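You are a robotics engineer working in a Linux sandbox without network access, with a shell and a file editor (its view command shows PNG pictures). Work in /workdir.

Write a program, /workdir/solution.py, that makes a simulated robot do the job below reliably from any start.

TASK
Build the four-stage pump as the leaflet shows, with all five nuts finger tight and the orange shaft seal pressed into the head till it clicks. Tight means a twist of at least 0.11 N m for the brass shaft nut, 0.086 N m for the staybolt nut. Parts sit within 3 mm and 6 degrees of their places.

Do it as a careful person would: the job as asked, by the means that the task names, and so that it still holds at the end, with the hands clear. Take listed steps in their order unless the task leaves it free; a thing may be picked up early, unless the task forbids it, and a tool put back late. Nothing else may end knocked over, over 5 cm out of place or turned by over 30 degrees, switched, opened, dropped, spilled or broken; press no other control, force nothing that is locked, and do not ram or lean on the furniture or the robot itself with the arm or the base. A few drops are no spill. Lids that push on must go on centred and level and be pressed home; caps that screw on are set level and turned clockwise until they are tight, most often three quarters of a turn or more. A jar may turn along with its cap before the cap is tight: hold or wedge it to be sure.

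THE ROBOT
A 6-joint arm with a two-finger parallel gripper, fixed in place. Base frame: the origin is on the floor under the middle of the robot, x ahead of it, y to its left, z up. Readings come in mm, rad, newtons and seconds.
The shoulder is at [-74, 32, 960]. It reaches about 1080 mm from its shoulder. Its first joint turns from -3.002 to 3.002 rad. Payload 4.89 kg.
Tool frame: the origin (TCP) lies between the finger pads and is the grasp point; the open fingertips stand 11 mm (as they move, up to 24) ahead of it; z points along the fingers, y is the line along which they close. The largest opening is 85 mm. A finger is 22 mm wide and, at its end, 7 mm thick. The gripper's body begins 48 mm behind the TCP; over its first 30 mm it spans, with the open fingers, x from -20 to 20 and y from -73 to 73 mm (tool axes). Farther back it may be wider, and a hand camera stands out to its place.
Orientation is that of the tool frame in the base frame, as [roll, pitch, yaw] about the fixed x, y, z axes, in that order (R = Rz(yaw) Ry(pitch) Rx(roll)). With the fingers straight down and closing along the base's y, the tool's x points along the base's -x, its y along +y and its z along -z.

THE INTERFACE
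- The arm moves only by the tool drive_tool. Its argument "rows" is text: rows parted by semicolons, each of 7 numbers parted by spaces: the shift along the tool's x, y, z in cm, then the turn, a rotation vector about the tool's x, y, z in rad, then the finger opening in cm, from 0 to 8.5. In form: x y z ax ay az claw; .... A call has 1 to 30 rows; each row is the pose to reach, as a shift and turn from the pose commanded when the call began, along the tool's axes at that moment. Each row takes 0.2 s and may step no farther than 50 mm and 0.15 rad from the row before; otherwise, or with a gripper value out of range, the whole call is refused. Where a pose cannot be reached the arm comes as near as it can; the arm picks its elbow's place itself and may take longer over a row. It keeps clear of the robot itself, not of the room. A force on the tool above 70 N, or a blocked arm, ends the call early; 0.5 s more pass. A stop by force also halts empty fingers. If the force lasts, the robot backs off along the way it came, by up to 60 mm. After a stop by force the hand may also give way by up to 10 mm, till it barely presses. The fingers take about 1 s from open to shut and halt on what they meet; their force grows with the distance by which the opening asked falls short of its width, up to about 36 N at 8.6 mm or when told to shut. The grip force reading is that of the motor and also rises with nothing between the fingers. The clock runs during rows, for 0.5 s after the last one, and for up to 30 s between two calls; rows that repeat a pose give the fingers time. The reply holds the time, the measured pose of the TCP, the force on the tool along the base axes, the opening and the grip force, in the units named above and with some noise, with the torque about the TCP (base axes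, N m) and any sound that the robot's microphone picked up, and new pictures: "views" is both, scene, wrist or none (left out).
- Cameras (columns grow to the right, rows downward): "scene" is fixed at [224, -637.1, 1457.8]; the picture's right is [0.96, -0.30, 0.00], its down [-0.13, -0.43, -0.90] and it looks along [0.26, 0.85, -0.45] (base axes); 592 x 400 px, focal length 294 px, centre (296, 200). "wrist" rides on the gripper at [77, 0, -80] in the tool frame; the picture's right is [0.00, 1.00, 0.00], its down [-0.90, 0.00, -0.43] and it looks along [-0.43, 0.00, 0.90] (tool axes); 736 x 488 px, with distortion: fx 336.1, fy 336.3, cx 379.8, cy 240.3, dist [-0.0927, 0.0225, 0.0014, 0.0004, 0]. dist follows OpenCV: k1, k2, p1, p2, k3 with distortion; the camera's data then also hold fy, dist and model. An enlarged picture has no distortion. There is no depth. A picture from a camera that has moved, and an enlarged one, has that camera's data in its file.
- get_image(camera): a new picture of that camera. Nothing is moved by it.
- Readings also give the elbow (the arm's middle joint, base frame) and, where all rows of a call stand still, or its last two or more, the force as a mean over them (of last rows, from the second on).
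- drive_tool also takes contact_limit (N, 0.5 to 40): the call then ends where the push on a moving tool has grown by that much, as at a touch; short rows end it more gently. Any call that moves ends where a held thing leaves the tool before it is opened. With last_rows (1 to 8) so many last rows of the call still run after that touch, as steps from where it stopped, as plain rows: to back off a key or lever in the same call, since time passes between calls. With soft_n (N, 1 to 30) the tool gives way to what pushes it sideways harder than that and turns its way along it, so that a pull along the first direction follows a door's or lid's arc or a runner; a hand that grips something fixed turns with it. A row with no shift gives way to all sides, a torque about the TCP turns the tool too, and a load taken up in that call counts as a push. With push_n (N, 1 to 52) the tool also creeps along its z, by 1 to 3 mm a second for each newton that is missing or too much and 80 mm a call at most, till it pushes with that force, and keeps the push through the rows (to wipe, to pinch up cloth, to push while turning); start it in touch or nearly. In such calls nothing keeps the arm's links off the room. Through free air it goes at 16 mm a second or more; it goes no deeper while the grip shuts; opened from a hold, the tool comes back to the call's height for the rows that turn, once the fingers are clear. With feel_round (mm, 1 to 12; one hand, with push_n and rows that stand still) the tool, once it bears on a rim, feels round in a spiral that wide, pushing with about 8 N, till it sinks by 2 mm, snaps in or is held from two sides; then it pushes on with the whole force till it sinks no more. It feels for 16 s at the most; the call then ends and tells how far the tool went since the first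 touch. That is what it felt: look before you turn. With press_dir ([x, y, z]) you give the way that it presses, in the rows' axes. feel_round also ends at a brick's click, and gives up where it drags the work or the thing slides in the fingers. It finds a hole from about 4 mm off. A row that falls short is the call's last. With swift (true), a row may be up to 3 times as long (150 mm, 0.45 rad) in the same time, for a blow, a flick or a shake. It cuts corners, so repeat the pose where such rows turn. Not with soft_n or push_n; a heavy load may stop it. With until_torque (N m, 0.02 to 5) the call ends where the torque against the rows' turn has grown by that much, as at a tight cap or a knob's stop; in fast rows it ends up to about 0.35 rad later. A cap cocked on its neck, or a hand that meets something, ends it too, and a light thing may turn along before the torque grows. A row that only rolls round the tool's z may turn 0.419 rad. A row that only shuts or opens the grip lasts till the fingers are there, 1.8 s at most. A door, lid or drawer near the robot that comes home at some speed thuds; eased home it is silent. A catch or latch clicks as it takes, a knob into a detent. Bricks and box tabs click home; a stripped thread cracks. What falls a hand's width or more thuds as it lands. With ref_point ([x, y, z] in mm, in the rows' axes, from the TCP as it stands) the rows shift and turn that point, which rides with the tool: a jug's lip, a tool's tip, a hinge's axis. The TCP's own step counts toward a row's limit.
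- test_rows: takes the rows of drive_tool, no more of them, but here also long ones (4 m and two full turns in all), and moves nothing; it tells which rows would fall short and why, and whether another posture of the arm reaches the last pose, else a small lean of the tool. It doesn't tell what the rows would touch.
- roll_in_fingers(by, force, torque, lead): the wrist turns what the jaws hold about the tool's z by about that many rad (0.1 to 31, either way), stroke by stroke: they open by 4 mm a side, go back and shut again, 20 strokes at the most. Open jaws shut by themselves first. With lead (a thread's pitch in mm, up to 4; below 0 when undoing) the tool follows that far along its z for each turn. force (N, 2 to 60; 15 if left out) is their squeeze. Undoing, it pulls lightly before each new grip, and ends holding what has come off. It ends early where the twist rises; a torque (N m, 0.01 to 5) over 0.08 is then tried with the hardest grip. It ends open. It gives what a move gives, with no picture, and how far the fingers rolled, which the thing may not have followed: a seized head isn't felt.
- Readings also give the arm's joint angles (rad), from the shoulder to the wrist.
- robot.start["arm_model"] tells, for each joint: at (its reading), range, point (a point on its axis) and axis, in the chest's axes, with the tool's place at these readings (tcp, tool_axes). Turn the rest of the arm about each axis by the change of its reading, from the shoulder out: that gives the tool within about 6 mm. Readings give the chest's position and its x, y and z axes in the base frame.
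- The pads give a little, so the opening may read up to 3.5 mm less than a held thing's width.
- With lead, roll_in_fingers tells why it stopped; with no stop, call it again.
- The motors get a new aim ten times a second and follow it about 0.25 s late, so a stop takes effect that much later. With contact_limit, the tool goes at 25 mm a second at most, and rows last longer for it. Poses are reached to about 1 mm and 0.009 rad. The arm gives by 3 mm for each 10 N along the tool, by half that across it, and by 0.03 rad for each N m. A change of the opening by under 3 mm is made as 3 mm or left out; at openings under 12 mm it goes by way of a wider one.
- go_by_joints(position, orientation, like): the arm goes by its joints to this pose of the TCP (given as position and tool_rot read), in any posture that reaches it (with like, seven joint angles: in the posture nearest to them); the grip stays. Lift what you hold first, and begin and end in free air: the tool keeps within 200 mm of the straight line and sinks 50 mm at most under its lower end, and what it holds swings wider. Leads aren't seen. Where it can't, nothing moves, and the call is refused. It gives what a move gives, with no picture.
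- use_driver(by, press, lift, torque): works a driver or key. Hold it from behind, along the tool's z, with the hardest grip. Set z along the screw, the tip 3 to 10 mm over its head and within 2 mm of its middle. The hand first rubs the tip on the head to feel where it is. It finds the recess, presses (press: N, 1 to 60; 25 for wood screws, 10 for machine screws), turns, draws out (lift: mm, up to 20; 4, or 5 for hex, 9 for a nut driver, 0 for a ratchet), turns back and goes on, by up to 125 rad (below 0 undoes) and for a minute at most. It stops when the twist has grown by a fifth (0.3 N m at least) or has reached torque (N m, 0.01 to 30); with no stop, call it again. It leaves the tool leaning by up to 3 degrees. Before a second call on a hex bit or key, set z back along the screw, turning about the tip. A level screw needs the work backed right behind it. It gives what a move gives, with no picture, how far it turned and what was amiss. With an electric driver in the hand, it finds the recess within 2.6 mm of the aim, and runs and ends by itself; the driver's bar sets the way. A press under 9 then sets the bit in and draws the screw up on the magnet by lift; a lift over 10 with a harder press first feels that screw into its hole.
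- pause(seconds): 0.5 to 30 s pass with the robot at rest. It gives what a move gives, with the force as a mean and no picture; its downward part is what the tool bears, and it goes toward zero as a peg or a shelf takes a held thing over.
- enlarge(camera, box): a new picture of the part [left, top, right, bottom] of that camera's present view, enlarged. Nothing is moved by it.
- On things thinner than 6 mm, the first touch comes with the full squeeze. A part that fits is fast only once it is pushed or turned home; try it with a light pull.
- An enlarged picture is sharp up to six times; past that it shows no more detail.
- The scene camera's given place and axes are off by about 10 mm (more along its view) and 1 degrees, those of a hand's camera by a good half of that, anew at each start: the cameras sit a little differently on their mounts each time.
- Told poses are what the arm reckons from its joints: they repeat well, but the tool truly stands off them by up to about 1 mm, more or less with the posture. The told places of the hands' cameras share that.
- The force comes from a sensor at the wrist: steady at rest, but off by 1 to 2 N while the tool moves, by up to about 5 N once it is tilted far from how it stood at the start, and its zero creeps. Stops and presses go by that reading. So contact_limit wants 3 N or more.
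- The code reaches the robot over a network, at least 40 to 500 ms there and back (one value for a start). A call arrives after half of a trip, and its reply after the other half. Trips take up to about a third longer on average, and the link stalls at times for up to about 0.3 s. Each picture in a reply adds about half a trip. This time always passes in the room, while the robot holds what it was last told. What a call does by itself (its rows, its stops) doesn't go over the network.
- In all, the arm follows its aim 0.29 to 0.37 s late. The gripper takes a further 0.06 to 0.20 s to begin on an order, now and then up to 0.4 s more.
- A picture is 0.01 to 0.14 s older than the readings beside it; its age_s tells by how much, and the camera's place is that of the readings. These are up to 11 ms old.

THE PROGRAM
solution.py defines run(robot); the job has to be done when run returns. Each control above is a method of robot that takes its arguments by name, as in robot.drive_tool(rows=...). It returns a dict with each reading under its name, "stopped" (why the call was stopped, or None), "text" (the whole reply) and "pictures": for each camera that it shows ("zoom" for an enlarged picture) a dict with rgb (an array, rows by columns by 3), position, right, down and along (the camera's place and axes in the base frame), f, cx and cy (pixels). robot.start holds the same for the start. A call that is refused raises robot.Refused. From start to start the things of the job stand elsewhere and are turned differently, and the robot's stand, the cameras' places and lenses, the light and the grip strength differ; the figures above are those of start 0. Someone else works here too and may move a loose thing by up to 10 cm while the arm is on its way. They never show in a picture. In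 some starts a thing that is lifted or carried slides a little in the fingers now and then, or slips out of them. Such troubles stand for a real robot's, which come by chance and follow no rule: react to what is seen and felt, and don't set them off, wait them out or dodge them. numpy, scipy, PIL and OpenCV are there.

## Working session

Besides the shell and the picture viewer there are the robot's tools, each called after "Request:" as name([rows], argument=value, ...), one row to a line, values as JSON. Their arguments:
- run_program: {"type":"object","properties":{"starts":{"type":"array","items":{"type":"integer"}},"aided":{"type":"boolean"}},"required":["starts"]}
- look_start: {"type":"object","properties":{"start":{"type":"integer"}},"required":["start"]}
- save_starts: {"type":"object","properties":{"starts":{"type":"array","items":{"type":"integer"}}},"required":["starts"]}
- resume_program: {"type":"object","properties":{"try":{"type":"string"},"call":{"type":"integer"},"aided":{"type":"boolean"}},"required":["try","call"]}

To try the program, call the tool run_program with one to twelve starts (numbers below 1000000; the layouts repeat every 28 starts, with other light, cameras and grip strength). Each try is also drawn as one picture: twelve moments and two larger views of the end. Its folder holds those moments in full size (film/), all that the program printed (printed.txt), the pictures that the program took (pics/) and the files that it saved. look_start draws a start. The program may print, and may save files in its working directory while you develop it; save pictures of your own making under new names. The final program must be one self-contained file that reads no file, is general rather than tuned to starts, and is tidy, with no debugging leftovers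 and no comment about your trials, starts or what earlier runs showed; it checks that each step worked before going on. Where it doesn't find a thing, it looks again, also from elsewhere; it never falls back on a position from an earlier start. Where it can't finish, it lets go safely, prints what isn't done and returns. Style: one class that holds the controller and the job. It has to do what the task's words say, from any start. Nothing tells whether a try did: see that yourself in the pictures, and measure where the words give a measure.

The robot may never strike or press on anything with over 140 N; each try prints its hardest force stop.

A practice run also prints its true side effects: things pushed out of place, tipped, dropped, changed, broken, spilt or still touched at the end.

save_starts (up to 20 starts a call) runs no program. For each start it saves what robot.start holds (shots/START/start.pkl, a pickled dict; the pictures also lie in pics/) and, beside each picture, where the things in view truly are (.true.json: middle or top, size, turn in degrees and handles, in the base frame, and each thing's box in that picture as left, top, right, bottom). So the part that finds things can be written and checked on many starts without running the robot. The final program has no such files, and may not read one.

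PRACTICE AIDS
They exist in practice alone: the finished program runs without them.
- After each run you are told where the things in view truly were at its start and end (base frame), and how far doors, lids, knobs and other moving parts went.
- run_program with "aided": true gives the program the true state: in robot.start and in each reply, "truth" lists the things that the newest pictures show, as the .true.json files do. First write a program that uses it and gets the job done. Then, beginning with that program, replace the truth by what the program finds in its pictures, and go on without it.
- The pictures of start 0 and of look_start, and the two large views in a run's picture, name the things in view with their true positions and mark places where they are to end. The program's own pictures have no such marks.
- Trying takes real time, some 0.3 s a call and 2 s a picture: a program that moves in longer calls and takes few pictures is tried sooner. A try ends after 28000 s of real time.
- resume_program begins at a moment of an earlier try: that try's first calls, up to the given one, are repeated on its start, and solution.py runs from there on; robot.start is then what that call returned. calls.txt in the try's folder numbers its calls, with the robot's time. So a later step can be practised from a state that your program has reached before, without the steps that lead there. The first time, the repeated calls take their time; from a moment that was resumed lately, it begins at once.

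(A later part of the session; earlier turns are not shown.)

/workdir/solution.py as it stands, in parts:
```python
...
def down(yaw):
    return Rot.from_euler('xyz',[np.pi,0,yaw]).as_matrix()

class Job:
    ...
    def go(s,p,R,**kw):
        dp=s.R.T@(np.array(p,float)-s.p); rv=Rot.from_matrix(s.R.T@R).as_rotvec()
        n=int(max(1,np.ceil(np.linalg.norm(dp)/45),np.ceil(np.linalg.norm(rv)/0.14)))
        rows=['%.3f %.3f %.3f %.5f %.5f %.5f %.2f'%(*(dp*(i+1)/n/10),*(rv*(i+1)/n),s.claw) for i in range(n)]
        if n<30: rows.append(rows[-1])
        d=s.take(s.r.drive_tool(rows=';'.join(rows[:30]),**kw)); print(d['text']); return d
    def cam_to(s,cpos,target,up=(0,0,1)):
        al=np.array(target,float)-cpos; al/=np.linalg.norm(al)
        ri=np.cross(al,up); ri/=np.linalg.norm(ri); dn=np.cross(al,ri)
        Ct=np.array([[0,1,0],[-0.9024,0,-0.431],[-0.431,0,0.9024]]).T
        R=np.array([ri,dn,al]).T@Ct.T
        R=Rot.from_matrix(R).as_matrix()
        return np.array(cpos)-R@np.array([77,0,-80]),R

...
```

```bash
cd /workdir; ls -R runs/004_start7; cat runs/004_start7/calls.txt; cat runs/004_start7/pics/001*.json; python3 -c "
import cv2,glob,numpy as np
f=sorted(glob.glob('runs/004_start7/pics/*zoom*.png'))
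ims=[cv2.imread(x) for x in f]
print([i.shape for i in ims])
ims=[cv2.resize(i,(760,640),interpolation=cv2.INTER_CUBIC) for i in ims]
cv2.imwrite('out/a.png',np.vstack([np.hstack(ims[:2]),np.hstack(ims[2:4])]))
"
```

```text
runs/004_start7:
calls.txt
film
film.png
pics
printed.txt
solution.py

runs/004_start7/film:
00_0s.png
01_0s.png
02_0s.png
03_0s.png
04_0s.png
05_0s.png
06_3s.png
07_3s.png
08_3s.png
09_3s.png
10_3s.png
11_3s.png

runs/004_start7/pics:
000_scene.json
000_scene.png
000_wrist.json
000_wrist.png
001_zoom.json
001_zoom.png
002_zoom.json
002_zoom.png
003_zoom.json
003_zoom.png
004_zoom.json
004_zoom.png
005_zoom.json
005_zoom.png
1 0.2 s enlarge
2 0.8 s enlarge
3 1.4 s enlarge
4 2.0 s enlarge
5 2.6 s enlarge
{"position": [227.4, -499.0, 1451.4], "right": [0.1413, -0.99, 0.0], "down": [-0.8606, -0.1228, -0.4943], "along": [0.4893, 0.0698, -0.8693], "f": 1493.0, "cx": 513.5, "cy": 800.0, "age_s": 0.068}[(400, 592, 3), (400, 592, 3), (400, 592, 3), (400, 592, 3), (400, 592, 3)]
```

View /workdir/out/a.png

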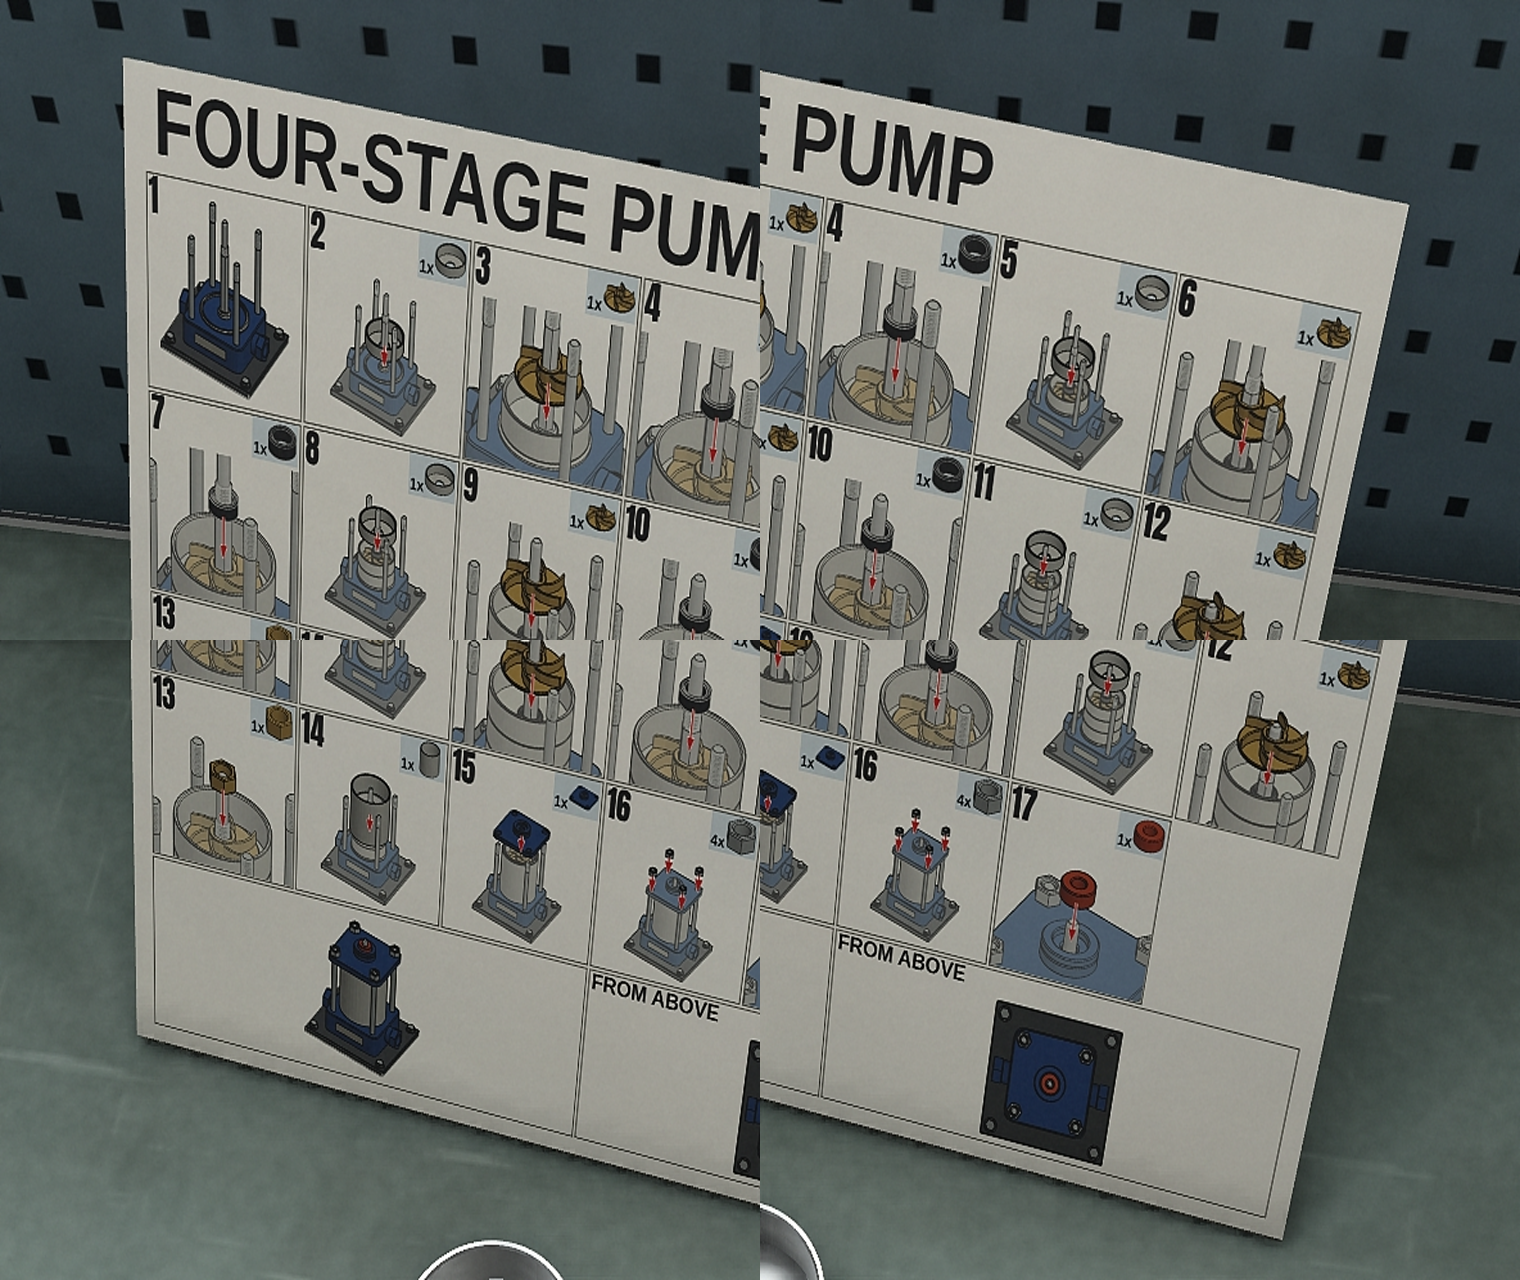

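View /workdir/runs/004_start7/film.png

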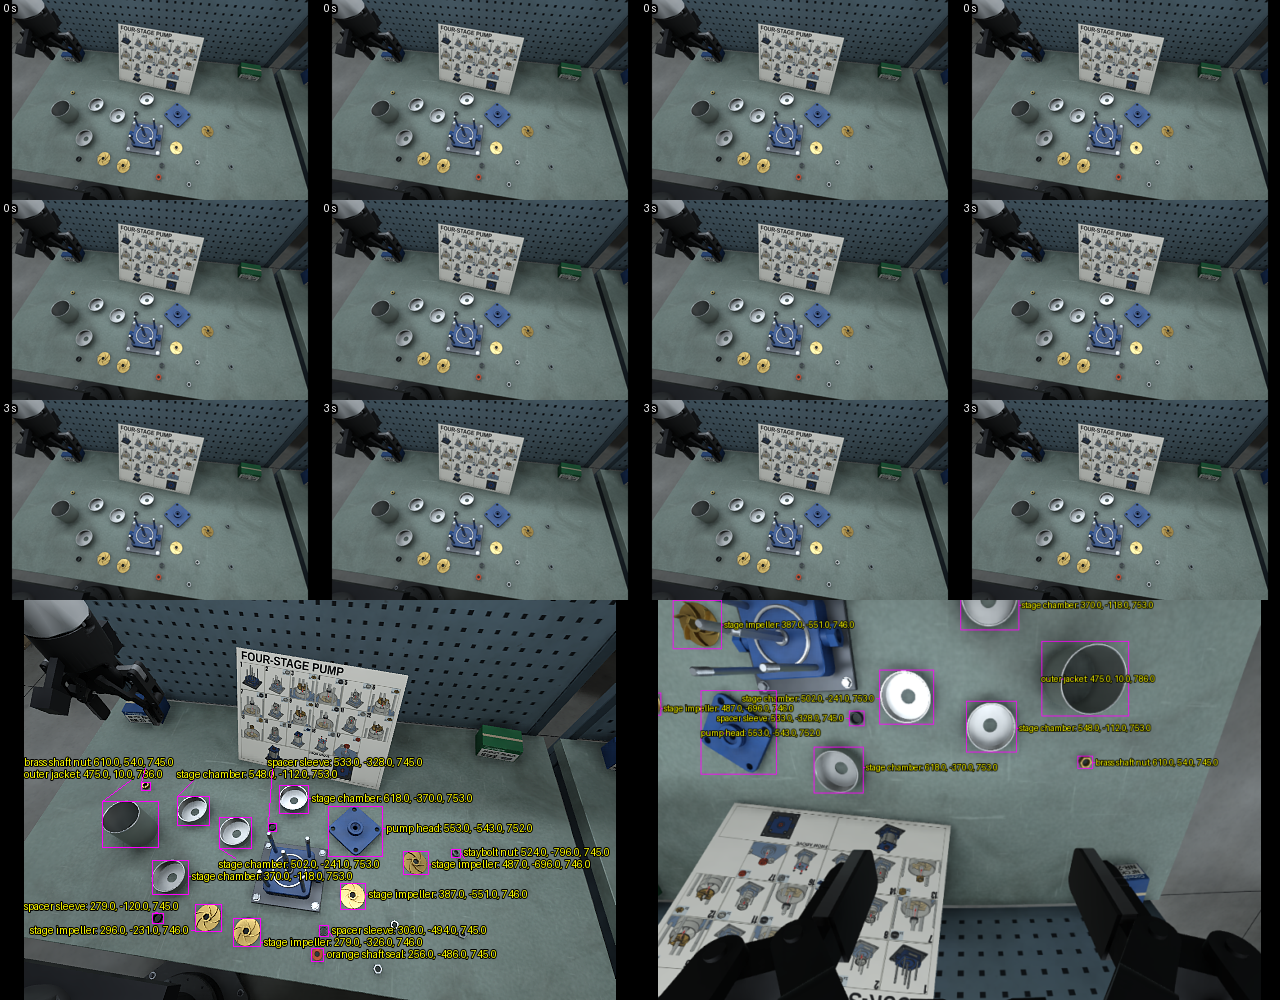

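```bash
cd /workdir; cat > dev/pb.py <<'E'
import pickle, numpy as np
d=pickle.load(open('shots/7/start.pkl','rb'))
c=d['pictures']['scene']
def hit(u,v,z):
    r=c['along']+c['right']*(u-c['cx'])/c['f']+c['down']*(v-c['cy'])/c['f']
    return c['position']+r*(z-c['position'][2])/r[2]
print(hit(265,271,780),hit(331,229,752))
E
python3 dev/pb.py
python3 - <<'E'
s=open('/workdir/solution.py').read()
s=s[:s.index('def run')]+'''
def zoom(j,P,half):
    c=j.robot_pic
    q=np.array(P,float)-c['position']; x=q@c['right']/(q@c['along']); y=q@c['down']/(q@c['along'])
    r2=x*x+y*y; k=1+c['dist'][0]*r2+c['dist'][1]*r2*r2
    u=c['cx']+c['f']*x*k; v=c['cy']+c['f']*y*k; h=half*c['f']/(q@c['along'])
    print('zoom',u,v,h)
    j.r.enlarge(camera='wrist',box=[int(u-1.5*h),int(v-h),int(u+1.5*h),int(v+h)])

def run(robot):
    j=Job(robot)
    B=np.array([425,-390,780.])
    p,R=j.cam_to(B+[0,0,400],B,up=(-1,0,0)); j.robot_pic=j.go(p,R,views='both')['pictures']['wrist']
    zoom(j,B,100)
    zoom(j,B+[0,0,120],20)
    j.robot_pic=j.go([330,-390,1050],down(np.pi),views='both')['pictures']['wrist']
    zoom(j,B+[0,0,60],110)
    zoom(j,B+[0,0,130],40)
    j.robot_pic=j.go([280,-390,950],down(np.pi),views='both')['pictures']['wrist']
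    zoom(j,B+[0,0,60],110)
    for P,h in [((279,-326,746),40),((303,-494,745),20),((256,-486,745),20),((553,-543,752),80),((524,-796,745),20),((370,-118,753),50),((475,10,800),70),((610,54,745),20)]:
        j.go([j.p[0],j.p[1],1020],down(np.pi))
        j.go([P[0],P[1],1020],down(np.pi))
        j.robot_pic=j.go([P[0],P[1],860 if P[2]<760 else 900],down(np.pi),views='wrist')['pictures']['wrist']
        zoom(j,P,h)
'''
open('/workdir/solution.py','w').write(s)
E
```

```text
[ 411.09695073 -401.44972933  780.        ] [ 549.36797166 -543.35006221  752.        ]
```

Request:
run_program(starts=[7])

```text
start 7: the program crashed; ended at 10 s after 8 calls; force stops 0; side effects: none; picture: runs/005_start7/film.png
truly, at the start (base frame, mm): stage chamber middle [618.0, -370.0, 753.0], turned 173.0 degrees; stage impeller middle [279.0, -326.0, 746.0], turned 159.0 degrees; spacer sleeve middle [303.0, -494.0, 745.0], turned 157.0 degrees; stage chamber middle [548.0, -112.0, 753.0], turned -109.0 degrees; stage impeller middle [387.0, -551.0, 746.0], turned -43.0 degrees; spacer sleeve middle [279.0, -120.0, 745.0], turned 2.0 degrees; stage chamber middle [502.0, -241.0, 753.0], turned 13.0 degrees; stage impeller middle [296.0, -231.0, 746.0], turned 151.0 degrees; spacer sleeve middle [533.0, -328.0, 745.0], turned -99.0 degrees; stage chamber middle [370.0, -118.0, 753.0], turned -72.0 degrees; stage impeller middle [487.0, -696.0, 746.0], turned -16.0 degrees; outer jacket middle [475.0, 10.0, 786.0], turned 173.0 degrees; pump head middle [553.0, -543.0, 752.0], turned 52.0 degrees; brass shaft nut middle [610.0, 54.0, 745.0], turned -88.0 degrees; orange shaft seal middle [256.0, -486.0, 745.0], turned -177.0 degrees; staybolt nut middle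 [524.0, -796.0, 745.0], turned 35.0 degrees
truly, at the end (base frame, mm): stage chamber middle [618.0, -370.0, 753.0], turned 173.0 degrees; stage impeller middle [279.0, -326.0, 746.0], turned 159.0 degrees; spacer sleeve middle [303.0, -494.0, 745.0], turned 157.0 degrees; stage chamber middle [548.0, -112.0, 753.0], turned -109.0 degrees; stage impeller middle [387.0, -551.0, 746.0], turned -43.0 degrees; spacer sleeve middle [279.0, -120.0, 745.0], turned 2.0 degrees; stage chamber middle [502.0, -241.0, 753.0], turned 13.0 degrees; stage impeller middle [296.0, -231.0, 746.0], turned 151.0 degrees; spacer sleeve middle [533.0, -328.0, 745.0], turned -99.0 degrees; stage chamber middle [370.0, -118.0, 753.0], turned -72.0 degrees; stage impeller middle [487.0, -696.0, 746.0], turned -16.0 degrees; outer jacket middle [475.0, 10.0, 786.0], turned 173.0 degrees; pump head middle [553.0, -543.0, 752.0], turned 52.0 degrees; brass shaft nut middle [610.0, 54.0, 745.0], turned -88.0 degrees; orange shaft seal middle [256.0, -486.0, 745.0], turned -177.0 degrees; staybolt nut middle [524.0, -796.0, 745.0], turned 35.0 degrees
time: 2.3
position: [459.9, -390.4, 1074.3]
tool_rot: [3.138, -0.447, 3.14]
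wrist_force: [1.3, 0.5, -0.3]
torque: [-0.03, 0.19, 0.01]
gripper_width: 85.3
gripper_force: 0.0
joint angles: [-0.871, 0.332, 0.0, 1.34, 1.37, 1.904, -0.819]
elbow: [154.0, -101.1, 1362.1]
joints allow a turn about the tool's z of: [3.84, -2.094]
chest position: [0.3, -0.2, 959.9]
chest axes: [[1.0, -0.0001, -0.0001], [0.0001, 1.0, 0.0001], [0.0001, -0.0001, 1.0]]
zoom 379.3806898698944 240.21376839160487 84.08739284549135
zoom 379.7054797165372 240.2488706068988 24.03261743162037
time: 5.9
position: [329.9, -389.4, 1050.3]
tool_rot: [-3.138, 0.0, 3.141]
wrist_force: [-0.5, -0.7, 0.1]
torque: [0.12, -0.09, -0.01]
gripper_width: 85.3
gripper_force: 0.0
joint angles: [-1.251, -0.065, 0.0, 1.873, 1.812, 1.573, -1.25]
elbow: [58.1, 28.0, 1384.0]
joints allow a turn about the tool's z of: [4.189, -1.745]
chest position: [0.2, -0.1, 959.9]
chest axes: [[1.0, 0.0, 0.0], [0.0, 1.0, 0.0], [0.0, 0.0, 1.0]]
zoom 380.3754084876684 270.10580980806463 110.03406112383021
zoom 380.21404442401086 313.9638801522225 49.2688898404207
time: 9.3
position: [280.0, -390.3, 949.6]
tool_rot: [3.14, 0.0, 3.141]
wrist_force: [0.1, 0.2, 0.9]
torque: [-0.01, 0.0, 0.01]
gripper_width: 85.3
gripper_force: 0.1
joint angles: [-1.361, -0.031, 0.0, 2.117, 2.084, 1.571, -1.361]
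elbow: [63.9, 15.0, 1385.0]
joints allow a turn about the tool's z of: [4.363, -1.571]
chest position: [0.2, -0.1, 959.9]
chest axes: [[1.0, 0.0, 0.0], [0.0, 1.0, 0.0], [0.0, 0.0, 1.0]]
zoom 379.92936622107607 386.4448998795137 138.55713715792407
Traceback (most recent call last):
  File "solution.py", line 45, in run
    zoom(j,B+[0,0,60],110)
    ~~~~^^^^^^^^^^^^^^^^^^
  File "solution.py", line 33, in zoom
    j.r.enlarge(camera='wrist',box=[int(u-1.5*h),int(v-h),int(u+1.5*h),int(v+h)])
    ~~~~~~~~~~~^^^^^^^^^^^^^^^^^^^^^^^^^^^^^^^^^^^^^^^^^^^^^^^^^^^^^^^^^^^^^^^^^^
Refused: 525 is not a number from 0 to 488
```

```bash
cd /workdir; sed -i 's/box=\[int(u-1.5\*h),int(v-h),int(u+1.5\*h),int(v+h)\]/box=[max(0,int(u-1.5*h)),max(0,int(v-h)),min(736,int(u+1.5*h)),min(488,int(v+h))]/; s/B=np.array(\[425,-390,780.\])/B=np.array([413,-401,780.])/; s/; print(d\[.text.\]); return d/; print(d["position"],d["tool_rot"],d["stopped"]); return d/' solution.py
cat > dev/mont.py <<'E'
import sys,cv2,numpy as np,os
out=sys.argv[1]; cols=int(sys.argv[2]); w=int(sys.argv[3]); fs=sys.argv[4:]
ims=[]
h=int(w*488/736)
for f in fs:
    i=cv2.imread(f); i=cv2.resize(i,(w,h),interpolation=cv2.INTER_AREA if i.shape[1]>w else cv2.INTER_CUBIC)
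    cv2.putText(i,os.path.basename(f)[:-4],(4,16),0,0.5,(0,255,255),1); ims.append(i)
while len(ims)%cols: ims.append(ims[0]*0)
cv2.imwrite(out,np.vstack([np.hstack(ims[i:i+cols]) for i in range(0,len(ims),cols)]),[cv2.IMWRITE_JPEG_QUALITY,90])
E
ls runs/005_start7/pics; python3 dev/mont.py out/a.jpg 2 736 runs/005_start7/pics/00[1-9]_{wrist,zoom}.png
```

```text
000_scene.json
000_scene.png
000_wrist.json
000_wrist.png
001_scene.json
001_scene.png
001_wrist.json
001_wrist.png
002_zoom.json
002_zoom.png
003_zoom.json
003_zoom.png
004_scene.json
004_scene.png
004_wrist.json
004_wrist.png
005_zoom.json
005_zoom.png
006_zoom.json
006_zoom.png
007_scene.json
007_scene.png
007_wrist.json
007_wrist.png
```

Request:
run_program(starts=[7])

```text
start 7: the program ran to its end; ended at 66 s after 40 calls; force stops 0; side effects: none; picture: runs/006_start7/film.png
truly, at the start (base frame, mm): stage chamber middle [618.0, -370.0, 753.0], turned 173.0 degrees; stage impeller middle [279.0, -326.0, 746.0], turned 159.0 degrees; spacer sleeve middle [303.0, -494.0, 745.0], turned 157.0 degrees; stage chamber middle [548.0, -112.0, 753.0], turned -109.0 degrees; stage impeller middle [387.0, -551.0, 746.0], turned -43.0 degrees; spacer sleeve middle [279.0, -120.0, 745.0], turned 2.0 degrees; stage chamber middle [502.0, -241.0, 753.0], turned 13.0 degrees; stage impeller middle [296.0, -231.0, 746.0], turned 151.0 degrees; spacer sleeve middle [533.0, -328.0, 745.0], turned -99.0 degrees; stage chamber middle [370.0, -118.0, 753.0], turned -72.0 degrees; stage impeller middle [487.0, -696.0, 746.0], turned -16.0 degrees; outer jacket middle [475.0, 10.0, 786.0], turned 173.0 degrees; pump head middle [553.0, -543.0, 752.0], turned 52.0 degrees; brass shaft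 nut middle [610.0, 54.0, 745.0], turned -88.0 degrees; orange shaft seal middle [256.0, -486.0, 745.0], turned -177.0 degrees; staybolt nut middle [524.0, -796.0, 745.0], turned 35.0 degrees
truly, at the end (base frame, mm): stage chamber middle [618.0, -370.0, 753.0], turned 173.0 degrees; stage impeller middle [279.0, -326.0, 746.0], turned 159.0 degrees; spacer sleeve middle [303.0, -494.0, 745.0], turned 157.0 degrees; stage chamber middle [548.0, -112.0, 753.0], turned -109.0 degrees; stage impeller middle [387.0, -551.0, 746.0], turned -43.0 degrees; spacer sleeve middle [279.0, -120.0, 745.0], turned 2.0 degrees; stage chamber middle [502.0, -241.0, 753.0], turned 13.0 degrees; stage impeller middle [296.0, -231.0, 746.0], turned 151.0 degrees; spacer sleeve middle [533.0, -328.0, 745.0], turned -99.0 degrees; stage chamber middle [370.0, -118.0, 753.0], turned -72.0 degrees; stage impeller middle [487.0, -696.0, 746.0], turned -16.0 degrees; outer jacket middle [475.0, 10.0, 786.0], turned 173.0 degrees; pump head middle [553.0, -543.0, 752.0], turned 52.0 degrees; brass shaft nut middle [610.0, 54.0, 745.0], turned -88.0 degrees; orange shaft seal middle [256.0, -486.0, 745.0], turned -177.0 degrees; staybolt nut middle [524.0, -796.0, 745.0], turned 35.0 degrees
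[447.4, -401.1, 1073.9] [3.138, -0.443, 3.14] None
zoom 379.2991410265555 239.79612694834918 84.19216354071007
zoom 379.5172340850301 240.15737715791556 24.07543109777805
[330.7, -390.0, 1051.0] [-3.137, -0.002, 3.14] None
zoom 370.3468856419523 258.88154568985294 111.61472400209566
zoom 367.62677962132915 300.8784594925829 50.15114354977732
[279.2, -390.5, 949.5] [3.141, 0.0, -3.14] None
zoom 366.22743830985684 377.0019788026839 141.19873683062363
[279.0, -389.9, 1020.4] [3.141, -0.002, -3.14] None
[279.5, -326.0, 1019.7] [3.141, -0.002, -3.14] None
[279.6, -326.3, 860.3] [3.14, -0.002, -3.14] None
zoom 380.6464035879028 216.24627660843345 64.5739034972696
[279.0, -326.0, 1019.5] [-3.14, 0.007, -3.14] None
[302.2, -494.2, 1020.0] [3.141, -0.002, -3.141] None
[302.2, -493.8, 860.3] [-3.14, -0.002, -3.141] None
zoom 379.6989496365388 217.61857086237904 32.0828407393849
[302.3, -494.6, 1020.5] [3.139, -0.002, 3.133] None
[256.0, -485.3, 1019.1] [3.14, 0.004, -3.14] None
[256.4, -487.2, 860.1] [3.14, 0.002, -3.14] None
zoom 381.67375285389494 215.46521456088976 32.18712315879313
[256.3, -485.9, 1020.1] [-3.135, -0.005, -3.14] None
[553.6, -543.9, 1020.8] [3.141, 0.004, -3.142] None
[551.9, -542.1, 859.7] [3.141, 0.004, -3.142] None
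zoom 378.51823523746174 221.44664813821973 132.6152081057051
[553.1, -542.5, 1020.0] [3.138, -0.003, 3.142] None
[530.4, -731.9, 1019.8] [-3.138, -0.001, -3.141] None
[523.4, -786.0, 880.1] [-3.137, 0.005, 3.142] None
zoom 365.90056568039296 205.26098346666194 29.597876174057525
[523.2, -784.7, 891.6] [-3.131, 0.003, -3.141] None
[370.8, -117.2, 1019.9] [-3.138, 0.004, 3.142] None
[369.4, -117.6, 860.6] [3.138, -0.004, -3.141] None
zoom 379.131085202721 222.21966163395166 82.9565691631205
[369.1, -117.4, 1019.4] [3.142, 0.002, 3.142] None
[476.0, 9.4, 1020.1] [-3.14, 0.0, 3.142] None
[474.5, 9.6, 899.8] [3.142, 0.002, 3.142] None
zoom 380.67866561607815 226.92745906203163 120.33344132160458
[475.0, 10.1, 1020.5] [3.142, 0.002, 3.142] None
[610.5, 53.3, 1019.0] [3.136, -0.005, -3.142] None
[610.1, 52.8, 860.2] [-3.14, 0.0, 3.141] None
zoom 382.25007457370333 216.26477741859395 32.11046074928484
```

View /workdir/out/a.jpg

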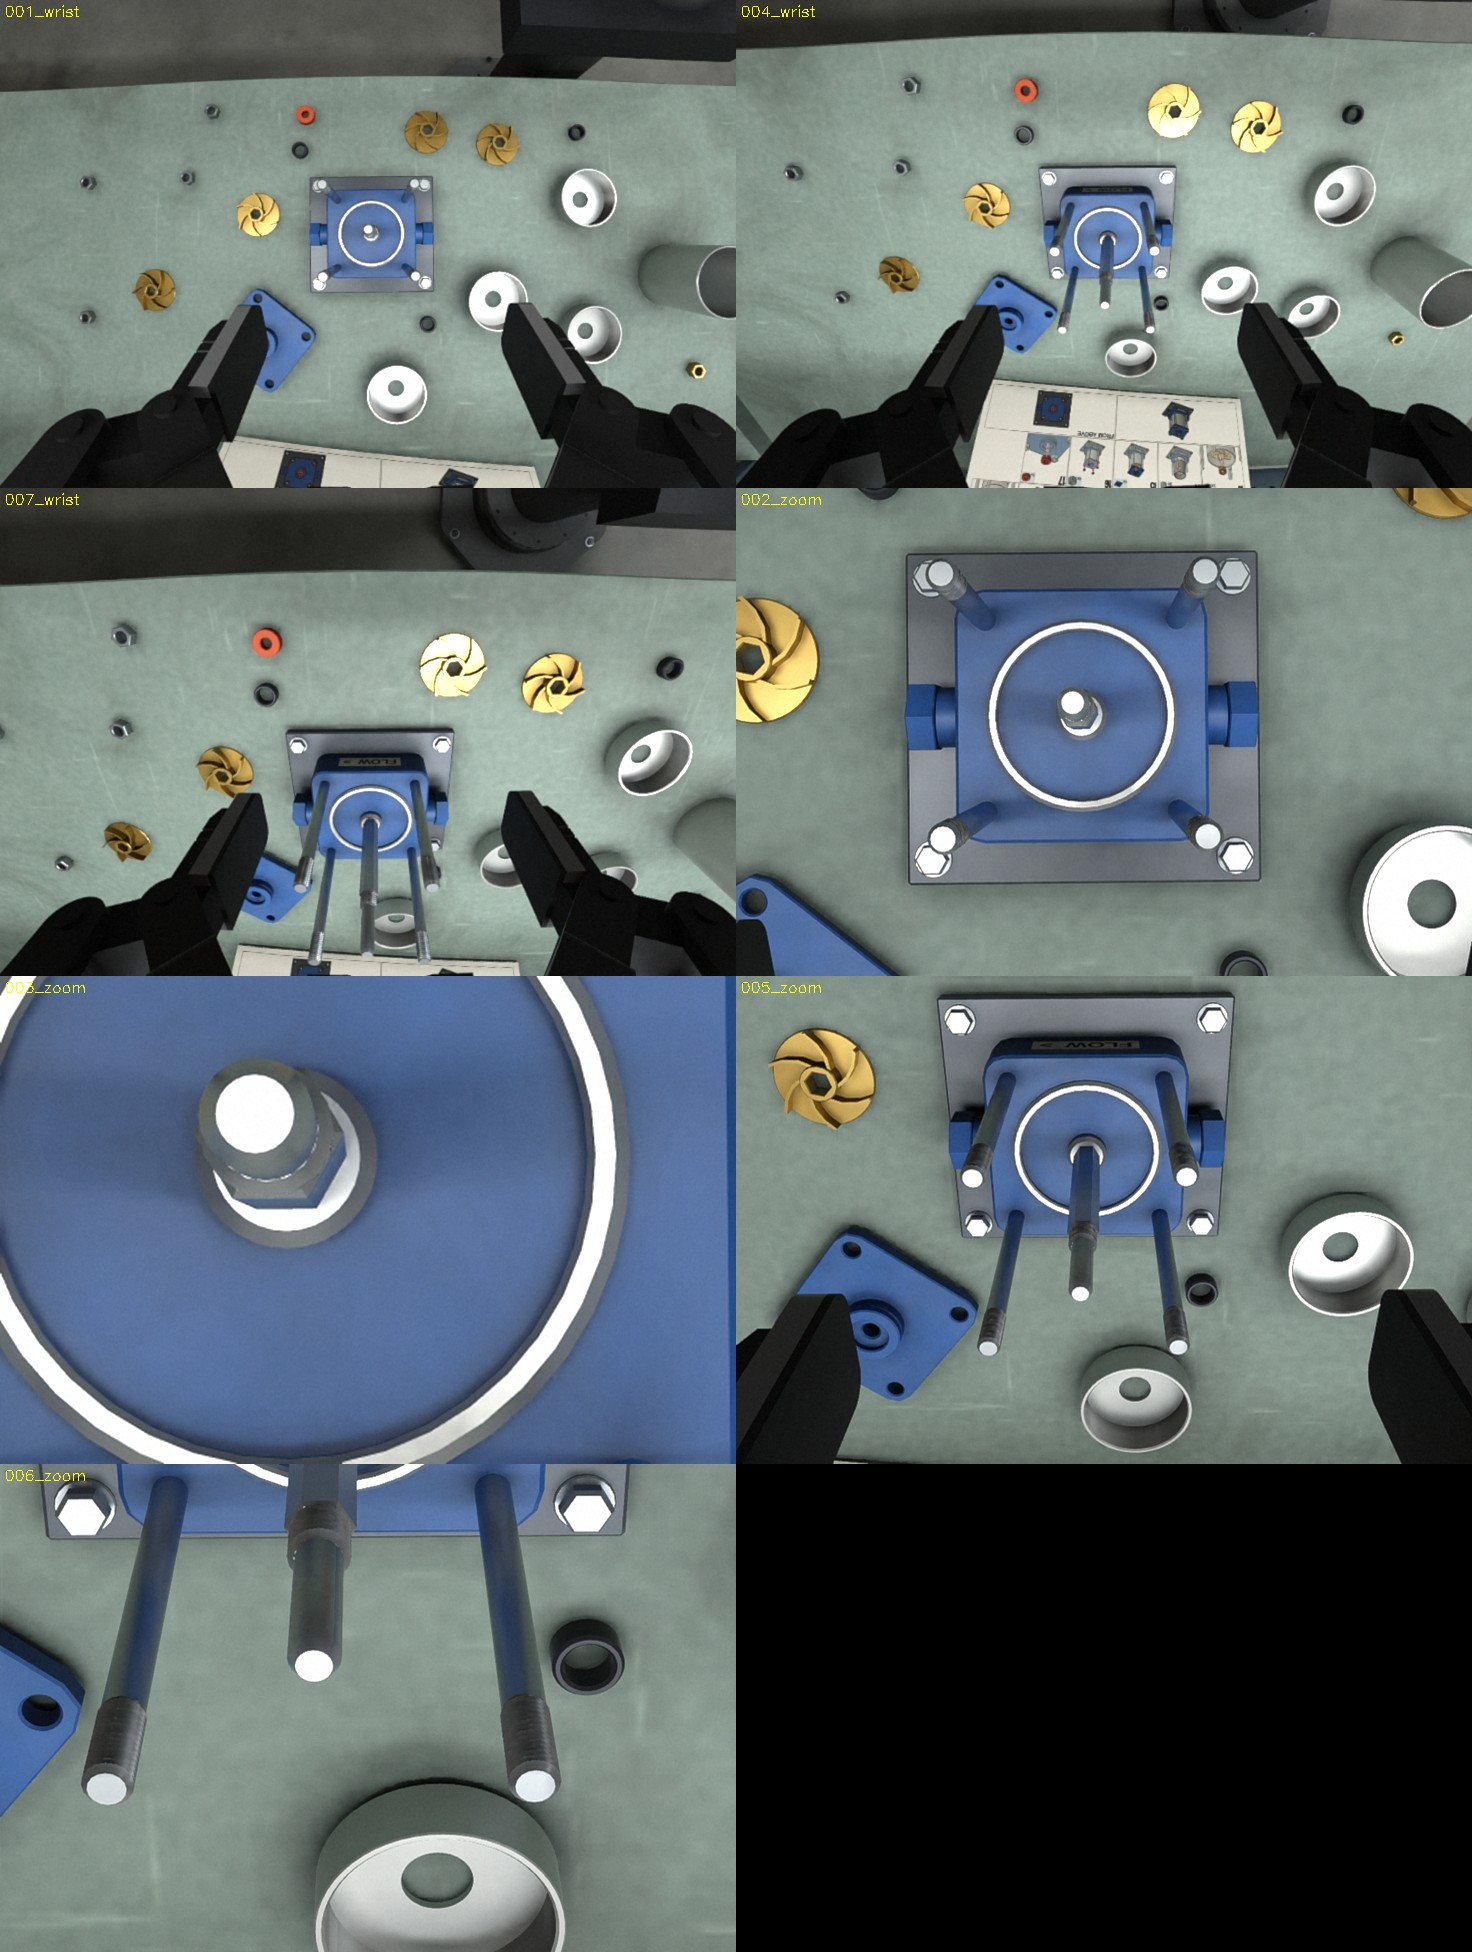

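```bash
cd /workdir; ls runs/006_start7/pics/*zoom.png; python3 dev/mont.py out/a.jpg 2 736 $(ls runs/006_start7/pics/*zoom.png | tail -9)
```

```text
runs/006_start7/pics/002_zoom.png
runs/006_start7/pics/003_zoom.png
runs/006_start7/pics/005_zoom.png
runs/006_start7/pics/006_zoom.png
runs/006_start7/pics/008_zoom.png
runs/006_start7/pics/013_zoom.png
runs/006_start7/pics/018_zoom.png
runs/006_start7/pics/023_zoom.png
runs/006_start7/pics/028_zoom.png
runs/006_start7/pics/033_zoom.png
runs/006_start7/pics/038_zoom.png
runs/006_start7/pics/043_zoom.png
runs/006_start7/pics/048_zoom.png
```

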